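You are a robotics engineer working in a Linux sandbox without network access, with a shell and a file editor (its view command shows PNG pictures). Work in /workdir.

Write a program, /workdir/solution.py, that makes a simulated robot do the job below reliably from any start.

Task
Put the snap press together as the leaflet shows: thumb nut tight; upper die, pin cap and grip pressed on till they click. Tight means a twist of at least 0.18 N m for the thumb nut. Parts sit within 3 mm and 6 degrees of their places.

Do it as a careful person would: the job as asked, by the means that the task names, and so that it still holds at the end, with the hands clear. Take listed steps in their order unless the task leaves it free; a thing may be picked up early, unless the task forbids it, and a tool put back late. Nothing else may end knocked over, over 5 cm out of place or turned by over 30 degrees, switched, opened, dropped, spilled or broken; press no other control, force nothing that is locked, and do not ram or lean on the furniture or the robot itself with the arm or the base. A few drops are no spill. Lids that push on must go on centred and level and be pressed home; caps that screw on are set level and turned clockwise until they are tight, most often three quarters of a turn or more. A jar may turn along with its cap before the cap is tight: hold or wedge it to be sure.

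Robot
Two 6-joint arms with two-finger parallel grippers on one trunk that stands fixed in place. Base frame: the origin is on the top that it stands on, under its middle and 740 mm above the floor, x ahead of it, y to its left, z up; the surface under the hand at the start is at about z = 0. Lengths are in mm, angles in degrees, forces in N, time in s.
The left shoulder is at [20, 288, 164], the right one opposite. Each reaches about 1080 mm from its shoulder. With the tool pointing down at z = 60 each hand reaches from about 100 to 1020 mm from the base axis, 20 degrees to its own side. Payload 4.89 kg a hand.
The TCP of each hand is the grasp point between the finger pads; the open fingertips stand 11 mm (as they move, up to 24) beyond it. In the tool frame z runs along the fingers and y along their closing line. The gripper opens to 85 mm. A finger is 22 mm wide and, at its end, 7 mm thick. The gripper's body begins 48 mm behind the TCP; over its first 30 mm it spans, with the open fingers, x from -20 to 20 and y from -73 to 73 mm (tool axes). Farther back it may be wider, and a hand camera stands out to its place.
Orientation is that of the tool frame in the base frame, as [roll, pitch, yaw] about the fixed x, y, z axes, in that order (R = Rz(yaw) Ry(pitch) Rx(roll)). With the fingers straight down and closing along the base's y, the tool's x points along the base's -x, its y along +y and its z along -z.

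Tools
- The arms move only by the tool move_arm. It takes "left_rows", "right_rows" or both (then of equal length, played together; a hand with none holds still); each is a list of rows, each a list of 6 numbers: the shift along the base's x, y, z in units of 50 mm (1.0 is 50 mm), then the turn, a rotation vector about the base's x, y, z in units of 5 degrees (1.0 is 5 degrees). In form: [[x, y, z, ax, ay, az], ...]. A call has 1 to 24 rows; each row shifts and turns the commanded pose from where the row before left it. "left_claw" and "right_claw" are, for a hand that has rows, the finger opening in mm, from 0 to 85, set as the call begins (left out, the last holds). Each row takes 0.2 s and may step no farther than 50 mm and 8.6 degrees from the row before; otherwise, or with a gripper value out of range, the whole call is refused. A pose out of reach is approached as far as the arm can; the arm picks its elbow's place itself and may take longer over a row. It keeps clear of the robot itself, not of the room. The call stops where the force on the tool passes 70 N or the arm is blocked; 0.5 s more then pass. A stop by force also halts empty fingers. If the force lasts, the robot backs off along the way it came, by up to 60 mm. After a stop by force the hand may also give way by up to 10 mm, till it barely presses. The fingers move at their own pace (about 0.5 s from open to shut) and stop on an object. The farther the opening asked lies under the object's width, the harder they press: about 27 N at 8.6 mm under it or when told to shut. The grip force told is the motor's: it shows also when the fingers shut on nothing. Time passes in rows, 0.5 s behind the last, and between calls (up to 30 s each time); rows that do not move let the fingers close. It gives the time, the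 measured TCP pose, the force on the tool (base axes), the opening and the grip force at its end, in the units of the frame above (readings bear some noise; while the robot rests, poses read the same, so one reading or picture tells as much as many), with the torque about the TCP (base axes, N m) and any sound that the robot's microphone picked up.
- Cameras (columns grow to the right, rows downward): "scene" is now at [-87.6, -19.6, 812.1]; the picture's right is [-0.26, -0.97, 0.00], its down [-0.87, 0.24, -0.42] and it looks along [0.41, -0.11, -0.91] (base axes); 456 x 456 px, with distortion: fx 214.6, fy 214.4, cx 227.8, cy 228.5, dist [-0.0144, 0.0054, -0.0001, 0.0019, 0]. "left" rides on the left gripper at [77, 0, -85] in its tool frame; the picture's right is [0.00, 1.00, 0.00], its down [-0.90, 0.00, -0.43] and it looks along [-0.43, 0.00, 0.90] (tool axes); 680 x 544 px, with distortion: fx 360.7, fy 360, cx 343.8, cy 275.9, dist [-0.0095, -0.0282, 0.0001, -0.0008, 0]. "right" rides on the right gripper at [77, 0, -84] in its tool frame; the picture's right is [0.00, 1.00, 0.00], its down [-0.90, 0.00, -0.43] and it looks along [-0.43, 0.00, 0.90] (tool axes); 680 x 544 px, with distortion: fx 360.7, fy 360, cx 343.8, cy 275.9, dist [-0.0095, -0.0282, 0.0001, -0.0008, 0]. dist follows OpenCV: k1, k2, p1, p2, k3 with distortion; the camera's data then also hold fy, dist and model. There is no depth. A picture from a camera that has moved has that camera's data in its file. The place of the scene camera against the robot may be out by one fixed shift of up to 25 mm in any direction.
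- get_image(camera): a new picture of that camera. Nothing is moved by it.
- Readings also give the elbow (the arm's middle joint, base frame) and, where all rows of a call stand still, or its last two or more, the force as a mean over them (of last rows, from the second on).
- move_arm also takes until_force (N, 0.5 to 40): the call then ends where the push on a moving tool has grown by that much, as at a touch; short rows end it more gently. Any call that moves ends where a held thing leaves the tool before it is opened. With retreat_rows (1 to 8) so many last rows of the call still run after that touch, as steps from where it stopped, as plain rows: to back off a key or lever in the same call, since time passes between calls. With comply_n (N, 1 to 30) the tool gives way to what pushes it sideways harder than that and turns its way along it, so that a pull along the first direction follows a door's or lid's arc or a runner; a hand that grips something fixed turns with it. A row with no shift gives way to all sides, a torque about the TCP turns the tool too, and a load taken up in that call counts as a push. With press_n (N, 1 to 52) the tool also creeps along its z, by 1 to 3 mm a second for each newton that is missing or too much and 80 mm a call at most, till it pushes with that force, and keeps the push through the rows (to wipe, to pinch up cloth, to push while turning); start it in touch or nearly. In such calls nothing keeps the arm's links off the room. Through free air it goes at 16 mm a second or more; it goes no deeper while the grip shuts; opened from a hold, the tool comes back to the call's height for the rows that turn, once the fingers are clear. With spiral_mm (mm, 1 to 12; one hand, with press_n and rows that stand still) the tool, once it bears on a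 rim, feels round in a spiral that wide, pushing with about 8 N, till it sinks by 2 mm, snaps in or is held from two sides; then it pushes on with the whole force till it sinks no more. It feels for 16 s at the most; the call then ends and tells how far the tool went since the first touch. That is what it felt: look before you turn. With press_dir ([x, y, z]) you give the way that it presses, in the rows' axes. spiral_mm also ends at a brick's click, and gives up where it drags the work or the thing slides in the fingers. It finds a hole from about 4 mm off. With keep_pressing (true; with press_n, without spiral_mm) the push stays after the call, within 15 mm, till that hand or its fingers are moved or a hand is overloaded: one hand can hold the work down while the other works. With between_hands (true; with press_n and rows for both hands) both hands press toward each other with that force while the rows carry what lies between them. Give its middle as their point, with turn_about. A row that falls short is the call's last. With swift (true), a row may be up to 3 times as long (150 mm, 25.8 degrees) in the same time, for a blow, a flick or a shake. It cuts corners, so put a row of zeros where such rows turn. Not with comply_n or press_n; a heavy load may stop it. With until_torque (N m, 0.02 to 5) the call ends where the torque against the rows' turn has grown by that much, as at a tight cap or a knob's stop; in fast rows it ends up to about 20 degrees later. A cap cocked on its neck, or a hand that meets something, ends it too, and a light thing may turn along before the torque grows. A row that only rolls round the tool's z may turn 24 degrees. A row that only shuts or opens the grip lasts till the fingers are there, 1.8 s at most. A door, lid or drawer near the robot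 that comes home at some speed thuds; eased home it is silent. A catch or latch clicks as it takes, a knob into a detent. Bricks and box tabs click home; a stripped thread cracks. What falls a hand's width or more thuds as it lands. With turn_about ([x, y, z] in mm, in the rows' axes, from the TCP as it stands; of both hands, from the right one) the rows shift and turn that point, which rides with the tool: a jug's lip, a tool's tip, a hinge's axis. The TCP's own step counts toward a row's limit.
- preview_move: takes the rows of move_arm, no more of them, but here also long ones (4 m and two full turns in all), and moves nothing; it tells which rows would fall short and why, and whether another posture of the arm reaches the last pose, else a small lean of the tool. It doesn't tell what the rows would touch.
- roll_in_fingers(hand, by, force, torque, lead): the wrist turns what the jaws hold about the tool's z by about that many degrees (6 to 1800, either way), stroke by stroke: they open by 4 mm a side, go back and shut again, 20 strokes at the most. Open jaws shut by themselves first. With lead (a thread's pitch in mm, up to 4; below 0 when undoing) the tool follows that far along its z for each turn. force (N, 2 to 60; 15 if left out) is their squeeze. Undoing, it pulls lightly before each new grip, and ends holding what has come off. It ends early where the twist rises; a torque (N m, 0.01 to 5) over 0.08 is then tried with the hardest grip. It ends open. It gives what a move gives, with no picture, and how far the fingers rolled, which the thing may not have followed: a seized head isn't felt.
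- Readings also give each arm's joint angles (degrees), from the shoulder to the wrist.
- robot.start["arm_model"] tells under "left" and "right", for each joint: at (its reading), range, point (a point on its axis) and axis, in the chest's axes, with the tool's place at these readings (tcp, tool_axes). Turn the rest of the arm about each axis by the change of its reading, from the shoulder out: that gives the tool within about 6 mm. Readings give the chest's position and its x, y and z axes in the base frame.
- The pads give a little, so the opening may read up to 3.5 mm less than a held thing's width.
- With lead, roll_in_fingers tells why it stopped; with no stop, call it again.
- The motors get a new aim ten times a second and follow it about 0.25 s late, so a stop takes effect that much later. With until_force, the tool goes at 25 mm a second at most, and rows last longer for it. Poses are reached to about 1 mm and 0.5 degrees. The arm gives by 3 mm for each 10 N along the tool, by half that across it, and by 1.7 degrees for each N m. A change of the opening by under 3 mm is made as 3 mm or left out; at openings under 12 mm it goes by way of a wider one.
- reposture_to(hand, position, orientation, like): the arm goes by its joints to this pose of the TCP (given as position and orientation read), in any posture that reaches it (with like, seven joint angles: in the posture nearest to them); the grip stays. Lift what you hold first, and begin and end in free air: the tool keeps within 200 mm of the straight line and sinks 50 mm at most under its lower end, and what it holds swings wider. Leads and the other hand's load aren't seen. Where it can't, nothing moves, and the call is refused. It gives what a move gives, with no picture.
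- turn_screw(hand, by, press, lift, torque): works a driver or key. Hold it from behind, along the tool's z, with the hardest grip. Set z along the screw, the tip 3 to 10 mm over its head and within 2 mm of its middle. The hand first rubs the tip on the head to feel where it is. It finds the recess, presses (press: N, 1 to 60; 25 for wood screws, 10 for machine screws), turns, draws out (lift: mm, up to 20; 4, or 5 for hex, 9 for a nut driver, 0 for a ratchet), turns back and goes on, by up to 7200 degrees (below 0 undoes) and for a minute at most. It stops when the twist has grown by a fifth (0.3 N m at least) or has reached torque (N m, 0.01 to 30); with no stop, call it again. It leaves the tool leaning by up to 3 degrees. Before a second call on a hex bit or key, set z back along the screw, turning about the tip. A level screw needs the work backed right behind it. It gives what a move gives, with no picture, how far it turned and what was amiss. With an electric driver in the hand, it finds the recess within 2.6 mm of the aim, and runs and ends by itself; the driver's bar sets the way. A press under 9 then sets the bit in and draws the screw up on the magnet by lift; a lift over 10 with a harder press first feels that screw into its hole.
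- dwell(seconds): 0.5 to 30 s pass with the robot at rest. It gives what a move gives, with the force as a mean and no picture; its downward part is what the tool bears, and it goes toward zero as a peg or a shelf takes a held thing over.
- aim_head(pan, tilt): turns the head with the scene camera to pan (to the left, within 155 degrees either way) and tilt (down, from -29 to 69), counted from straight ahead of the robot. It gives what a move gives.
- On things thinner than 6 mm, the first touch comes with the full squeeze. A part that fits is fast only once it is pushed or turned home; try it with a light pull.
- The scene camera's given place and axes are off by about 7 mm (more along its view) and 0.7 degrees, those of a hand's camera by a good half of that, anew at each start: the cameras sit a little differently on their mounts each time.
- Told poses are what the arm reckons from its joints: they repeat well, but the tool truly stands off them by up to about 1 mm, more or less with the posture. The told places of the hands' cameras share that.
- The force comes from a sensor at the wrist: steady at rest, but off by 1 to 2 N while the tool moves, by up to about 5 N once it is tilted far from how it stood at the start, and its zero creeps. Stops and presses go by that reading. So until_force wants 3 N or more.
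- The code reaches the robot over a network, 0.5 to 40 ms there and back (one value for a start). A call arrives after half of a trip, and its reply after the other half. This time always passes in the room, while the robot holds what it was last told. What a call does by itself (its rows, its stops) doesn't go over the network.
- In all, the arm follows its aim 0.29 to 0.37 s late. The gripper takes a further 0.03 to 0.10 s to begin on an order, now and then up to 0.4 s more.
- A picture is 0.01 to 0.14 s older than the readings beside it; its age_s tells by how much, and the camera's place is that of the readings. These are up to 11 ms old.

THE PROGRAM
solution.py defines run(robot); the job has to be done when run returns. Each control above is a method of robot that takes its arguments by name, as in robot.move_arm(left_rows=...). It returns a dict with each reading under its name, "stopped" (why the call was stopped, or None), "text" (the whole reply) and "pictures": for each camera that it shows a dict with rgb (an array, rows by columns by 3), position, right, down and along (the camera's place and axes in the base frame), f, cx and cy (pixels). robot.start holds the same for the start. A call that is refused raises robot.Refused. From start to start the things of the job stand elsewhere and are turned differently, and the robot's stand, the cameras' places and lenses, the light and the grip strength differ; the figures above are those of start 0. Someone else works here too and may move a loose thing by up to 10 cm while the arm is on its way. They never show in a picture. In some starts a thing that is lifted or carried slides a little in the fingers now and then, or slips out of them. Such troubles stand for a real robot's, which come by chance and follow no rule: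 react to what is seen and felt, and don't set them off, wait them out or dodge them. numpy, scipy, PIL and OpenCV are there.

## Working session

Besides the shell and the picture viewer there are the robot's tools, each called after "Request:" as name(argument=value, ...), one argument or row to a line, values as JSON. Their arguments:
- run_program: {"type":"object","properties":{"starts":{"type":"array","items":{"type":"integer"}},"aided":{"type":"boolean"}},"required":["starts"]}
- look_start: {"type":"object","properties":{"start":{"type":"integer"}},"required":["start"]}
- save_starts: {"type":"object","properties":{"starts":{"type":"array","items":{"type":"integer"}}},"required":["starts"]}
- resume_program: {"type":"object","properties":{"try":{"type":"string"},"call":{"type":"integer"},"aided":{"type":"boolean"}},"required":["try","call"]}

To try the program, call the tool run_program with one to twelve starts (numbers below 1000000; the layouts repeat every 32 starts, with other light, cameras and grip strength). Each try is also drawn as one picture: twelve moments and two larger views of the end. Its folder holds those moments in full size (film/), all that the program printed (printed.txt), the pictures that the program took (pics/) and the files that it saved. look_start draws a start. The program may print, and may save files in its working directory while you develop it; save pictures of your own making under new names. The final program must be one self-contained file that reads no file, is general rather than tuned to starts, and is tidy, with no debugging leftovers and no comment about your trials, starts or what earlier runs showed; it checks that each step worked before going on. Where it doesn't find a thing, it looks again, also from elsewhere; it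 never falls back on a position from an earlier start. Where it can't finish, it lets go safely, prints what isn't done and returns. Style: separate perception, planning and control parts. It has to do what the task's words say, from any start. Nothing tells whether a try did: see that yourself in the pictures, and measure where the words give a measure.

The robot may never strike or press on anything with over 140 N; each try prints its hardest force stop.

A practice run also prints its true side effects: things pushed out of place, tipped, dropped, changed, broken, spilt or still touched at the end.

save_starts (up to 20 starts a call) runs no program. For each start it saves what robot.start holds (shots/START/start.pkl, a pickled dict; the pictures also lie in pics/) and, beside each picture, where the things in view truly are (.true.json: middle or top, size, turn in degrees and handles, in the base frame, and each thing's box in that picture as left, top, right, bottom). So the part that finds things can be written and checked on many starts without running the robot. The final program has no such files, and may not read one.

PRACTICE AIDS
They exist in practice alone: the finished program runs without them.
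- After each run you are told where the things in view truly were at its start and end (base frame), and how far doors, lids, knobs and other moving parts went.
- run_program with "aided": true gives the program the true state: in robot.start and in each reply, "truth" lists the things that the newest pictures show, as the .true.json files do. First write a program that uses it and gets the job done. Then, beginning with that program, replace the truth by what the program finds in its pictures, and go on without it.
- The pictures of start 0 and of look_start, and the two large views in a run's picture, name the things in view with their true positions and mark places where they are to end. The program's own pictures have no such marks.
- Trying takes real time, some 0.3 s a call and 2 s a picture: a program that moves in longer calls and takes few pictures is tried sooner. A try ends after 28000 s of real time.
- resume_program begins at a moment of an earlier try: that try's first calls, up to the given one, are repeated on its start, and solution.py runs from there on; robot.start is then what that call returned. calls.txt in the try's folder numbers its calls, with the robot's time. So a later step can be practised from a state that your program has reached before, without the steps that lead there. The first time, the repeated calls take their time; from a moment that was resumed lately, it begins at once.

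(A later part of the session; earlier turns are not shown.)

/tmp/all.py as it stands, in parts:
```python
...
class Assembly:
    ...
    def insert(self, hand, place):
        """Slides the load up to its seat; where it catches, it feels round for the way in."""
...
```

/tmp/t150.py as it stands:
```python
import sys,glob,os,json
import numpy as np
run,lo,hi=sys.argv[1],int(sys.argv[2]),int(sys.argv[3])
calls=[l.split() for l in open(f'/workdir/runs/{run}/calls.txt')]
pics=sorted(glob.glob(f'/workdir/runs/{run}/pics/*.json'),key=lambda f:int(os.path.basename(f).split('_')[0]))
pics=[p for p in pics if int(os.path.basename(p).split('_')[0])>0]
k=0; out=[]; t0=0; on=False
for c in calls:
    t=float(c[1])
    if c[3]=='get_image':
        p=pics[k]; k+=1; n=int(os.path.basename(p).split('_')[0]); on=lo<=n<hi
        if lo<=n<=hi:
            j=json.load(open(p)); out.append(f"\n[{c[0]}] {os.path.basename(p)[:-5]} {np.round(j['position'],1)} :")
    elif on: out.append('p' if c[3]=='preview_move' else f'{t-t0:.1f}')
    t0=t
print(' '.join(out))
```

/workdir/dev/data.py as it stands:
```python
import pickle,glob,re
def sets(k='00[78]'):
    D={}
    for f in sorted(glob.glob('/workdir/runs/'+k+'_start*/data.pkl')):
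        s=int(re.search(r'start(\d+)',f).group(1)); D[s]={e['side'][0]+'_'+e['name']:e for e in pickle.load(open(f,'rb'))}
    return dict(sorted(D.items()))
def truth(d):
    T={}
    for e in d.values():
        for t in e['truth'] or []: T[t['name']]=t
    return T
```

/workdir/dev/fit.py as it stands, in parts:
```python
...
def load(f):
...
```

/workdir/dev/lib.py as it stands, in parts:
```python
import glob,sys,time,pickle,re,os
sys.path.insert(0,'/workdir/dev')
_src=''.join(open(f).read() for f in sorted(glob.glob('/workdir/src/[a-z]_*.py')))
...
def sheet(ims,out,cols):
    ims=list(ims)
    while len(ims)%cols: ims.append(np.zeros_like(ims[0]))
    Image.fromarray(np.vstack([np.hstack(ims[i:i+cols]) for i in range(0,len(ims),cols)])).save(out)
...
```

```bash
cd /workdir; cat > /tmp/t151.py <<'E'
import sys,glob,os,re
for run in sorted(glob.glob('/workdir/runs/05[4-7]_start*')):
    calls=[l.split() for l in open(run+'/calls.txt')]
    t=[float(c[1]) for c in calls]; d=[0]+[b-a for a,b in zip(t,t[1:])]
    s=''.join('P' if c[3]=='preview_move' else 'I' if c[3]=='get_image' else 'L' if x>2.65 else 'a' if x<1.45 else 'b' for c,x in zip(calls,d))
    out=[]
    for m in re.finditer(r'P[Lb]+[ab]*b[bL]b?L?(a{4,})',s):
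        if m.start()>480: out.append(f"{m.start()}:{len(m.group(1))}{'S' if max(d[m.start():m.end()])>6 else ''}")
    print(os.path.basename(run),out)
E
python3 /tmp/t151.py
```

```text
054_start300 ['567:6', '766:5', '898:8']
054_start301 ['602:6', '783:5', '859:8']
054_start302 ['569:6', '764:5', '835:8']
054_start303 ['572:7', '760:6', '829:8']
054_start304 ['579:6', '826:8']
054_start305 ['621:5', '876:6', '953:7']
054_start306 ['619:6', '798:4', '869:8']
054_start307 ['644:5', '1016:8']
054_start308 ['618:7', '809:5', '881:8']
054_start309 ['597:6', '782:5', '852:8']
055_start310 ['604:5', '823:5', '888:6']
055_start311 ['603:6', '849:7']
055_start312 ['647:6', '825:5S', '897:8']
055_start313 ['569:6']
055_start314 ['620:6']
055_start315 ['616:6', '797:6', '873:9']
055_start316 ['608:6', '804:6', '883:8']
055_start317 ['653:5', '831:5', '902:9']
055_start318 ['623:6', '802:5', '878:7']
055_start319 ['579:6', '755:5', '830:8']
056_start320 ['634:6', '811:5', '884:7']
056_start321 ['650:6', '825:4', '900:8']
056_start322 ['578:6', '761:6', '840:7']
057_start323 ['647:5', '830:5', '903:9']
057_start324 ['570:7', '758:20S', '817:6', '891:8']
057_start325 ['556:5', '738:4']
057_start326 ['608:6', '792:6', '867:8']
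057_start327 ['599:14', '688:5', '868:4', '942:8']
057_start328 ['756:6', '944:8', '1025:8']
057_start329 ['643:5', '819:5', '895:8']
057_start330 ['565:6', '753:6', '836:10']
057_start331 ['711:6', '914:5', '988:8']
057_start332 ['594:16', '649:11', '913:8']
```

```bash
cd /workdir; cat > /tmp/t152.py <<'E'
import sys,glob,os,re,json
import numpy as np
Y={}
for run in sorted(glob.glob('/workdir/runs/05[4-7]_start*')):
    pics=sorted(glob.glob(run+'/pics/*.json'),key=lambda f:int(os.path.basename(f).split('_')[0]))
    J=[(os.path.basename(p)[:-5],json.load(open(p))) for p in pics]
    for i,(n,j) in enumerate(J):
        if i<60 or i+3>=len(J): continue
        a,b=j,J[i+1][1]
        if a['position'][2]<90 and b['position'][2]<90 and n.split('_')[1]==J[i+1][0].split('_')[1] and J[i+2][0].split('_')[1]!=n.split('_')[1] and int(n.split('_')[0])>500:
            R=np.column_stack([b['right'],b['down'],b['along']]); C=np.column_stack([[0,1,0],[-.9026,0,-.4305],[-.4305,0,.9026]])
            M=R@C.T; tcp=np.array(b['position'])-M@[77,0,-84.5]
            if not (abs(tcp[0]-329)<25): continue
            y0=min((-155,-105,-55,-5),key=lambda y:abs(y-tcp[1])); o=np.array([329,y0,0])
            hd=np.degrees(np.arctan2(-M[1,2],-M[0,2])); el=np.degrees(np.arcsin(-M[2,2]))
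            print(os.path.basename(run)[-3:],J[i+1][0].ljust(10),'tcp',np.round(tcp-o,1),f'hd {hd:.0f} el {el:.0f}',[tuple(int(x) for x in np.array(J[k][1]['position'])-o) for k in (i+2,i+3)])
E
python3 /tmp/t152.py
```

```text
300 600_right  tcp [-21.7  -4.5  76.2] hd -160 el 41 [(100, 61, 188), (57, -102, 188)]
302 607_left   tcp [-20.3   7.7  76.1] hd 159 el 36 [(130, 71, 219), (31, -116, 190)]
303 608_right  tcp [ 12.7 -11.4  78.6] hd -39 el 41 [(-178, 49, 174), (124, 129, 174)]
304 612_right  tcp [  2.  -20.   77.7] hd -71 el 40 [(-179, 46, 174), (99, 59, 188)]
306 653_right  tcp [  3.8 -19.1  78. ] hd -70 el 39 [(101, 60, 189), (-177, 48, 175)]
307 678_right  tcp [ 14.1 -14.8  78.2] hd -50 el 40 [(-175, 47, 173), (129, 128, 173)]
308 659_right  tcp [ 16.6 -10.5  76. ] hd -40 el 40 [(-175, 50, 173), (129, 130, 172)]
309 634_right  tcp [  7.7 -17.8  78. ] hd -70 el 40 [(104, 61, 189), (-158, 92, 252)]
310 644_right  tcp [ 13.1 -21.2  75.4] hd -50 el 35 [(-175, 44, 173), (128, 124, 173)]
311 639_right  tcp [  8.7 -20.8  78. ] hd -70 el 40 [(104, 60, 188), (-173, 48, 174)]
312 685_right  tcp [-22.    3.4  76.8] hd 171 el 35 [(104, 60, 189), (46, -174, 174)]
314 652_right  tcp [  7.7 -24.7  76.1] hd -70 el 35 [(-102, 56, 189), (106, 56, 189)]
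315 649_right  tcp [ 13.4 -18.2  78.8] hd -50 el 40 [(-173, 45, 175), (129, 126, 174)]
316 642_right  tcp [ 18.6 -17.1  78.3] hd -50 el 40 [(-172, 46, 174), (132, 127, 174)]
318 662_left   tcp [-20.9   7.2  74.2] hd 161 el 32 [(173, -49, 173), (50, -196, 123)]
319 617_left   tcp [21.7  5.5 74.8] hd 20 el 35 [(-175, -49, 173), (31, -119, 188)]
320 668_right  tcp [  7.6 -17.2  78.9] hd -70 el 40 [(102, 61, 190), (-159, 92, 254)]
321 688_right  tcp [  5.7 -22.7  78. ] hd -69 el 41 [(102, 57, 189), (-175, 45, 174)]
323 679_right  tcp [-24.6  -0.7  78.8] hd -169 el 40 [(102, 62, 190), (29, -113, 189)]
324 605_left   tcp [20.5  1.5 77.4] hd 10 el 39 [(-176, -51, 175), (30, -120, 190)]
325 592_right  tcp [ 10.2 -18.9  76.2] hd -50 el 40 [(-177, 45, 172), (126, 126, 171)]
326 642_right  tcp [  5.2 -23.2  78.4] hd -69 el 39 [(102, 57, 189), (-176, 43, 174)]
327 630_right  tcp [ 18.3 -13.4  78. ] hd -39 el 39 [(-102, 59, 189), (129, 127, 173)]
327 725_left   tcp [21.3  6.5 75.8] hd 19 el 35 [(-174, -47, 175), (1, -120, 190)]
328 672_right  tcp [ 12.9 -14.   79. ] hd -50 el 40 [(-175, 48, 174), (127, 128, 175)]
328 791_right  tcp [  6.3 -17.9  78.7] hd -70 el 41 [(-176, 47, 174), (102, 60, 188)]
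329 677_right  tcp [  9.2 -18.4  76.4] hd -70 el 41 [(104, 61, 189), (-158, 93, 254)]
332 571_right  tcp [ 17.2 -18.3  77.8] hd -39 el 41 [(-173, 44, 174), (129, 125, 174)]
332 630_right  tcp [ 16.9 -15.5  77.3] hd -39 el 40 [(-173, 45, 173), (129, 127, 173)]
332 684_right  tcp [  6.4 -21.6  79.2] hd -70 el 41 [(103, 57, 188), (-174, 44, 173)]
```

```bash
cd /workdir; cat > /tmp/t153.py <<'E'
import sys; sys.path.insert(0,'/workdir/dev')
from lib import *
import json
cases=[('054_start303',608,-5),('054_start308',659,-105),('055_start315',649,None),('057_start325',592,-4),('057_start327',630,-5),('057_start328',672,-55),('057_start332',571,-6),('057_start332',630,-6)]
ims=[];Z=240;W=55
for run,n0,y in cases[2:]:
    fs=sorted(glob.glob(f'/workdir/runs/{run}/pics/*.png'),key=lambda f:int(os.path.basename(f).split('_')[0]))
    i=[int(os.path.basename(f).split('_')[0]) for f in fs].index(n0)
    b=json.load(open(fs[i][:-4]+'.json'))
    R=np.column_stack([b['right'],b['down'],b['along']]); C=np.column_stack([[0,1,0],[-.9026,0,-.4305],[-.4305,0,.9026]])
    M=R@C.T; tcp=np.array(b['position'])-M@[77,0,-84.5]
    y=min((-155,-105,-55,-5),key=lambda y:abs(y-15-tcp[1]))
    for k in (i-1,i,i+1,i+2):
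        f=fs[k]; j=json.load(open(f[:-4]+'.json')); e=np.array(j['position']); R=np.column_stack([j['right'],j['down'],j['along']])
        pt=np.array([329,y,68.])
        if k==i-1: pt=pt+e-np.array(b['position'])
        l=(pt-e)@R; u=l[:2]/l[2]*j['f']+[j['cx'],j['cy']]
        im=np.array(Image.open(f).convert('RGB')); S=Z/(W*j['f']/l[2])
        M=np.array([[S,0,Z/2-S*u[0]],[0,S,Z/2-S*u[1]]]); t=cv2.warpAffine((255*(im/255.)**.6).astype(np.uint8),M,(Z,Z),flags=cv2.INTER_CUBIC)
        if R[2,1]>0: t=np.ascontiguousarray(t[::-1,::-1])
        cv2.putText(t,f'{run[-3:]} {os.path.basename(f)[:-4]}',(3,14),0,.42,(0,255,255)); ims.append(t)
sheet(ims,'/tmp/o.png',4)
E
OMP_NUM_THREADS=1 python3 /tmp/t153.py
```

```text
(no output)
```

View /tmp/o.png

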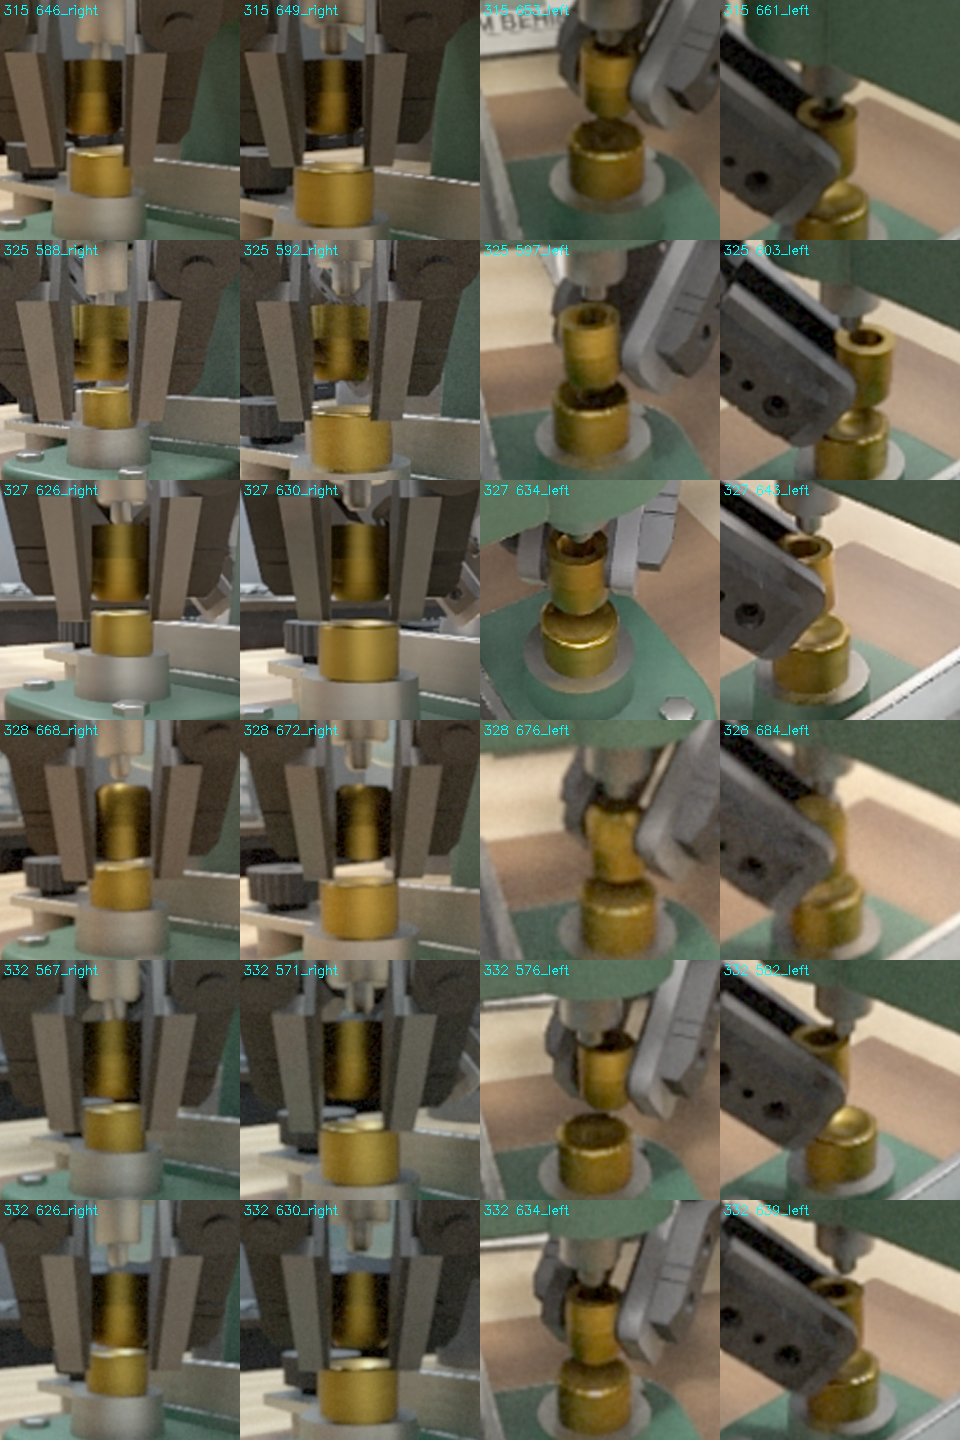

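```bash
cd /workdir; cmp solution.py runs/057_start332/solution.py && echo same-as-tried; grep -n -i -E "open\(|pickle|truth|debug|trial|TODO|import os|import sys|\bstart [0-9]" solution.py; grep -n "print(" solution.py; sed -n 1,40p solution.py; awk 'length>120' solution.py | wc -l
python3 - <<'E'
import numpy as np
# true end positions: lower die, guide, bushing, ram, lever, pin, nut, cap, grip; yaw of the lever
R={320:[(330,-155,44),(323,-115,41),(329,-156,121),(328,-155,125),(328,-160,192),(327,-89,180),(259,-115,42),(351,-89,180),(328,-235,199)],
321:[(329,-57,44),(323,-17,41),(329,-57,121),(330,-57,125),(330,-63,192),(327,7,180),(259,-18,42),(352,8,180),(332,-139,199)],
322:[(330,-105,44),(325,-65,41),(329,-105,121),(329,-105,125),(329,-111,192),(327,-40,180),(259,-66,42),(352,-40,180),(329,-186,199)],
323:[(328,-5,44),(324,35,41),(329,-4,121),(329,-5,125),(328,-8,192),(326,61,180),(258,35,42),(351,61,180),(328,-84,199)],
324:[(328,-3,44),(323,37,41),(329,-3,121),(329,-3,125),(329,-6,192),(327,63,180),(259,37,42),(352,63,180),(330,-82,199)],
325:[(327,-4,44),(323,36,41),(328,-4,121),(327,-4,125),(328,-8,192),(326,61,180),(258,36,42),(351,61,180),(328,-84,199)],
326:[(329,-56,44),(324,-16,41),(330,-56,121),(330,-56,125),(330,-62,192),(327,8,180),(259,-17,42),(352,9,180),(332,-138,199)],
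327:[(328,-6,44),(324,35,41),(329,-6,121),(329,-5,125),(329,-9,192),(327,60,180),(259,35,42),(352,60,180),(328,-85,199)],
328:[(328,-55,44),(324,-14,41),(328,-55,121),(328,-55,125),(328,-61,192),(326,10,180),(258,-15,42),(351,10,180),(328,-136,199)],
329:[(329,-155,44),(324,-115,41),(330,-155,121),(329,-155,125),(328,-159,192),(327,-90,180),(259,-116,42),(352,-90,180),(329,-235,199)],
330:[(329,-55,44),(324,-15,41),(330,-56,121),(330,-56,125),(330,-60,192),(327,10,180),(259,-16,42),(352,10,180),(330,-136,199)],
331:[(329,-106,44),(324,-66,41),(329,-106,121),(329,-106,125),(329,-110,192),(326,-41,180),(258,-67,42),(351,-40,180),(330,-185,199)],
332:[(327,-6,44),(323,34,41),(327,-6,121),(327,-6,125),(327,-9,192),(326,60,180),(258,35,42),(351,60,180),(326,-85,199)]}
A=np.array(list(R.values()),float); A[:,:,:2]-=A[:,[0,2,3,6],:2].mean(1,keepdims=True)
print(np.round(np.linalg.norm(A-np.median(A,0),axis=2).max(0),1))
E
OMP_NUM_THREADS=1 python3 /tmp/t150.py 057_start328 545 662
```

```text
same-as-tried
1369:                    if self.admits_arm(there) and is_open(there):
2780:        print(f"Trouble: {trouble}.")
2791:    print("Not done: " + ", ".join(left) + "." if left else "The snap press is put together.")
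"""Puts the snap press together as its leaflet shows.

Lengths are in mm, angles in degrees, forces in N.  A pose is a 4 x 4 matrix.
The file has five parts: geometry and models, perception, planning, control,
and the job itself.
"""
import collections
import copy
import functools
import itertools
import math
from dataclasses import dataclass, field, replace

import cv2
import numpy as np
from scipy.spatial.transform import Rotation


class Trouble(Exception):
    """A step went wrong in a way that another attempt may put right."""


# =============================================================================
# Geometry and models
# =============================================================================

SAME = np.eye(4)
UP = np.array([0.0, 0.0, 1.0])


def shift(x, y, z):
    pose = np.eye(4)
    pose[:3, 3] = x, y, z
    return pose


def turn(x, y, z):
    """The pose that turns by this rotation vector."""
    pose = np.eye(4)
    pose[:3, :3] = cv2.Rodrigues(np.radians(np.array([x, y, z], float)))[0]
0
[1.2 1.5 0.8 1.2 2.  1.1 1.4 1.1 3.4]

[501] 546_right [ 327.4 -216.1  255. ] : 2.2 5.5 2.9 1.1 p 2.1 0.9 
[509] 554_left [277.5   4.7 299.2] : 0.9 
[511] 556_right [ 327.5 -216.1  254.9] : p 3.9 1.3 1.0 
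[516] 561_left [338.1 164.4 169.4] : p 1.5 p 3.2 1.0 
[522] 568_left [164.5 152.9 145.6] : 29.2 p 5.1 0.9 
[527] 573_right [328.7 171.9 169.5] : 2.4 1.5 0.9 
[531] 577_right [301.5 177.8 146.9] : 1.0 1.5 1.1 2.1 p p 1.7 p 4.5 p 4.5 1.3 1.3 1.1 p 2.1 p 2.7 0.9 
[551] 598_left [416.5  42.9 388. ] : p 5.5 4.9 p 2.1 0.9 
[558] 606_left [340.9 185.8 167.9] : p 5.5 1.1 1.3 0.9 
[564] 612_right [165.3 158.4 144.3] : p 5.5 1.1 1.4 p 2.9 0.9 
[572] 621_left [306.7 258.9 170.5] : 2.3 0.9 
[575] 624_left [298.5 243.6 139.8] : 1.1 1.5 1.5 1.5 1.1 2.1 p 4.9 2.7 1.1 p 1.9 p 0.9 p 1.7 1.5 0.9 
[594] 643_left [297.9  89.3 144.6] : p 2.9 0.9 
[598] 647_left [288.4 263.9 168.1] : p 2.9 1.4 p 5.3 0.9 
[605] 655_right [272.2 191.9 184.1] : 2.5 1.5 1.5 1.5 0.9 
[611] 661_right [271.3 196.8 148.6] : 1.0 1.1 2.1 p 5.1 0.9
```

View /workdir/runs/057_start331/film.png

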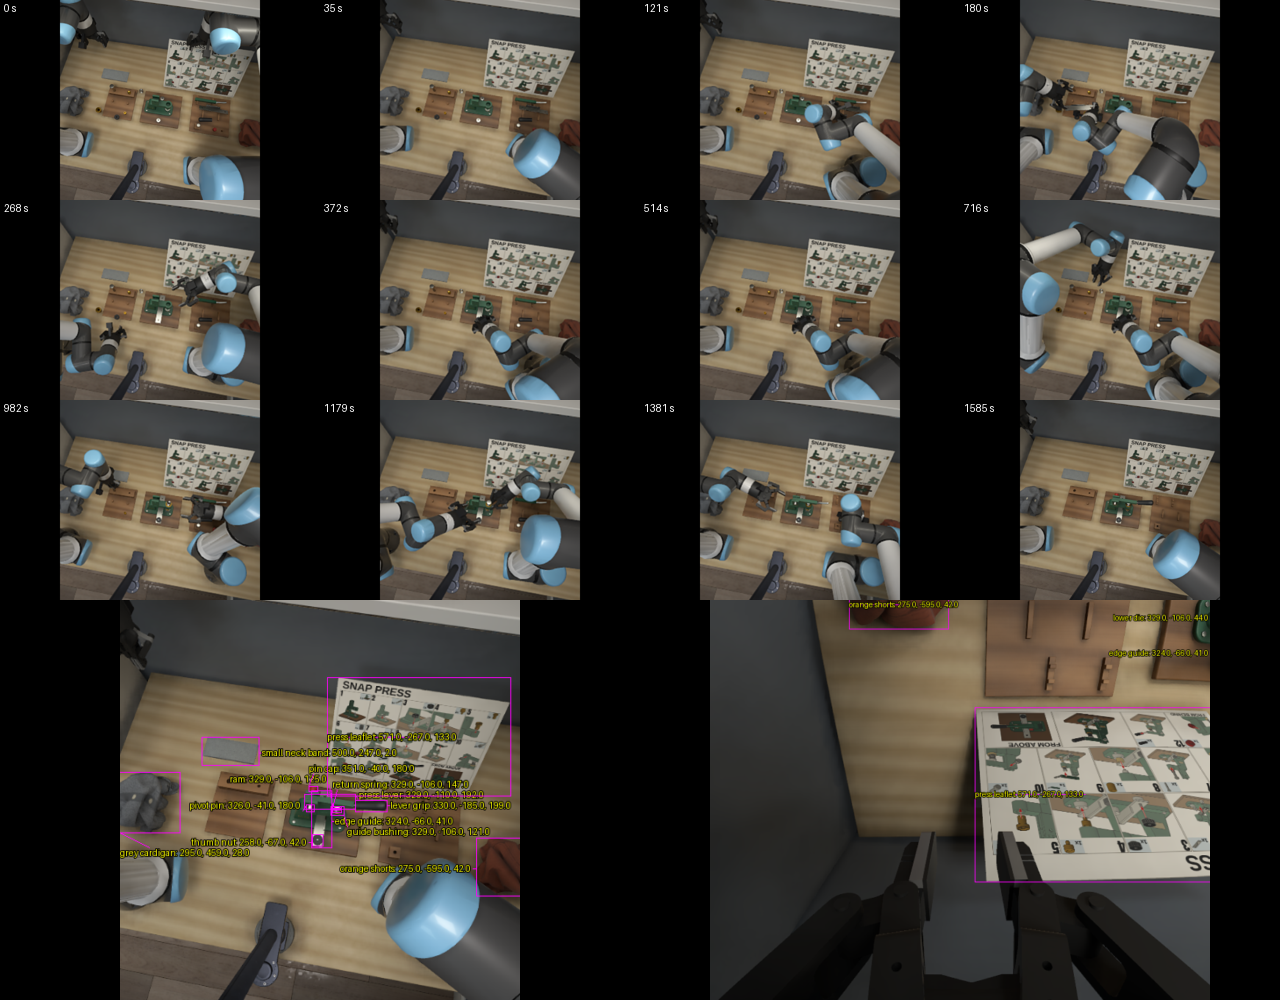

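```bash
cd /workdir; python3 - <<'E'
import numpy as np, sys
sys.path.insert(0,'.')
import solution as S
R={320:[(330,-155,44),(323,-115,41),(329,-156,121),(328,-155,125),(328,-160,192),(327,-89,180),(259,-115,42),(351,-89,180),(328,-235,199)],
321:[(329,-57,44),(323,-17,41),(329,-57,121),(330,-57,125),(330,-63,192),(327,7,180),(259,-18,42),(352,8,180),(332,-139,199)],
322:[(330,-105,44),(325,-65,41),(329,-105,121),(329,-105,125),(329,-111,192),(327,-40,180),(259,-66,42),(352,-40,180),(329,-186,199)],
323:[(328,-5,44),(324,35,41),(329,-4,121),(329,-5,125),(328,-8,192),(326,61,180),(258,35,42),(351,61,180),(328,-84,199)],
324:[(328,-3,44),(323,37,41),(329,-3,121),(329,-3,125),(329,-6,192),(327,63,180),(259,37,42),(352,63,180),(330,-82,199)],
325:[(327,-4,44),(323,36,41),(328,-4,121),(327,-4,125),(328,-8,192),(326,61,180),(258,36,42),(351,61,180),(328,-84,199)],
326:[(329,-56,44),(324,-16,41),(330,-56,121),(330,-56,125),(330,-62,192),(327,8,180),(259,-17,42),(352,9,180),(332,-138,199)],
327:[(328,-6,44),(324,35,41),(329,-6,121),(329,-5,125),(329,-9,192),(327,60,180),(259,35,42),(352,60,180),(328,-85,199)],
328:[(328,-55,44),(324,-14,41),(328,-55,121),(328,-55,125),(328,-61,192),(326,10,180),(258,-15,42),(351,10,180),(328,-136,199)],
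329:[(329,-155,44),(324,-115,41),(330,-155,121),(329,-155,125),(328,-159,192),(327,-90,180),(259,-116,42),(352,-90,180),(329,-235,199)],
330:[(329,-55,44),(324,-15,41),(330,-56,121),(330,-56,125),(330,-60,192),(327,10,180),(259,-16,42),(352,10,180),(330,-136,199)],
331:[(329,-106,44),(324,-66,41),(329,-106,121),(329,-106,125),(329,-110,192),(326,-41,180),(258,-67,42),(351,-40,180),(330,-185,199)],
332:[(327,-6,44),(323,34,41),(327,-6,121),(327,-6,125),(327,-9,192),(326,60,180),(258,35,42),(351,60,180),(326,-85,199)]}
N=np.array([(0,-35,44),(-5,5,41),(0,-35,121),(0,-35,125),(0,-39.5,192),(-2.5,30,180),(-70,5,42),(22.5,30,180),(0,-115.5,199)],float)
ref=[0,1,2,3,5,6,7]
for s,P in R.items():
    P=np.array(P,float); a=P[ref,:2]-P[ref,:2].mean(0); b=N[ref,:2]-N[ref,:2].mean(0)
    th=np.arctan2((b[:,0]*a[:,1]-b[:,1]*a[:,0]).sum(),(a*b).sum()); c,si=np.cos(th),np.sin(th)
    Q=(P[:,:2]-P[ref,:2].mean(0))@np.array([[c,-si],[si,c]])+N[ref,:2].mean(0)
    print(s,f'press yaw {np.degrees(th):.1f}',np.round(np.linalg.norm(Q-N[:,:2],axis=1),1))
E
rm -rf __pycache__; cmp solution.py runs/057_start332/solution.py && echo unchanged
```

```text
320 press yaw 0.2 [1.  0.8 1.2 1.  1.2 1.1 0.2 0.8 1.3]
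321 press yaw 0.3 [0.4 1.1 0.4 0.7 1.4 0.9 0.4 0.6 2.5]
322 press yaw 0.3 [0.4 0.6 0.6 0.6 1.5 0.3 0.7 0.2 1. ]
323 press yaw 0.3 [0.9 0.7 0.6 0.5 1.3 0.6 0.5 0.4 1.6]
324 press yaw -0.1 [0.8 0.9 0.3 0.3 1.2 0.9 0.4 1.  1.8]
325 press yaw -0.5 [0.6 0.1 0.4 0.6 0.7 0.3 0.6 0.4 1.3]
326 press yaw 0.5 [0.7 0.4 0.4 0.4 1.3 0.8 0.4 0.4 2.1]
327 press yaw -0.4 [1.  0.3 0.7 0.4 0.9 0.4 0.2 0.6 0.9]
328 press yaw -0.2 [0.2 1.1 0.2 0.2 1.6 0.1 0.5 0.1 0.6]
329 press yaw 0.3 [0.5 0.3 0.6 0.5 1.6 0.4 0.6 0.4 1.1]
330 press yaw 0.4 [0.7 0.5 0.7 0.7 0.4 0.5 0.4 0.4 0.2]
331 press yaw 0.8 [0.2 0.4 0.2 0.2 0.4 0.3 0.6 0.7 1.4]
332 press yaw -0.8 [0.4 0.4 0.4 0.4 1.2 0.7 0.4 1.1 1.2]
unchanged
```

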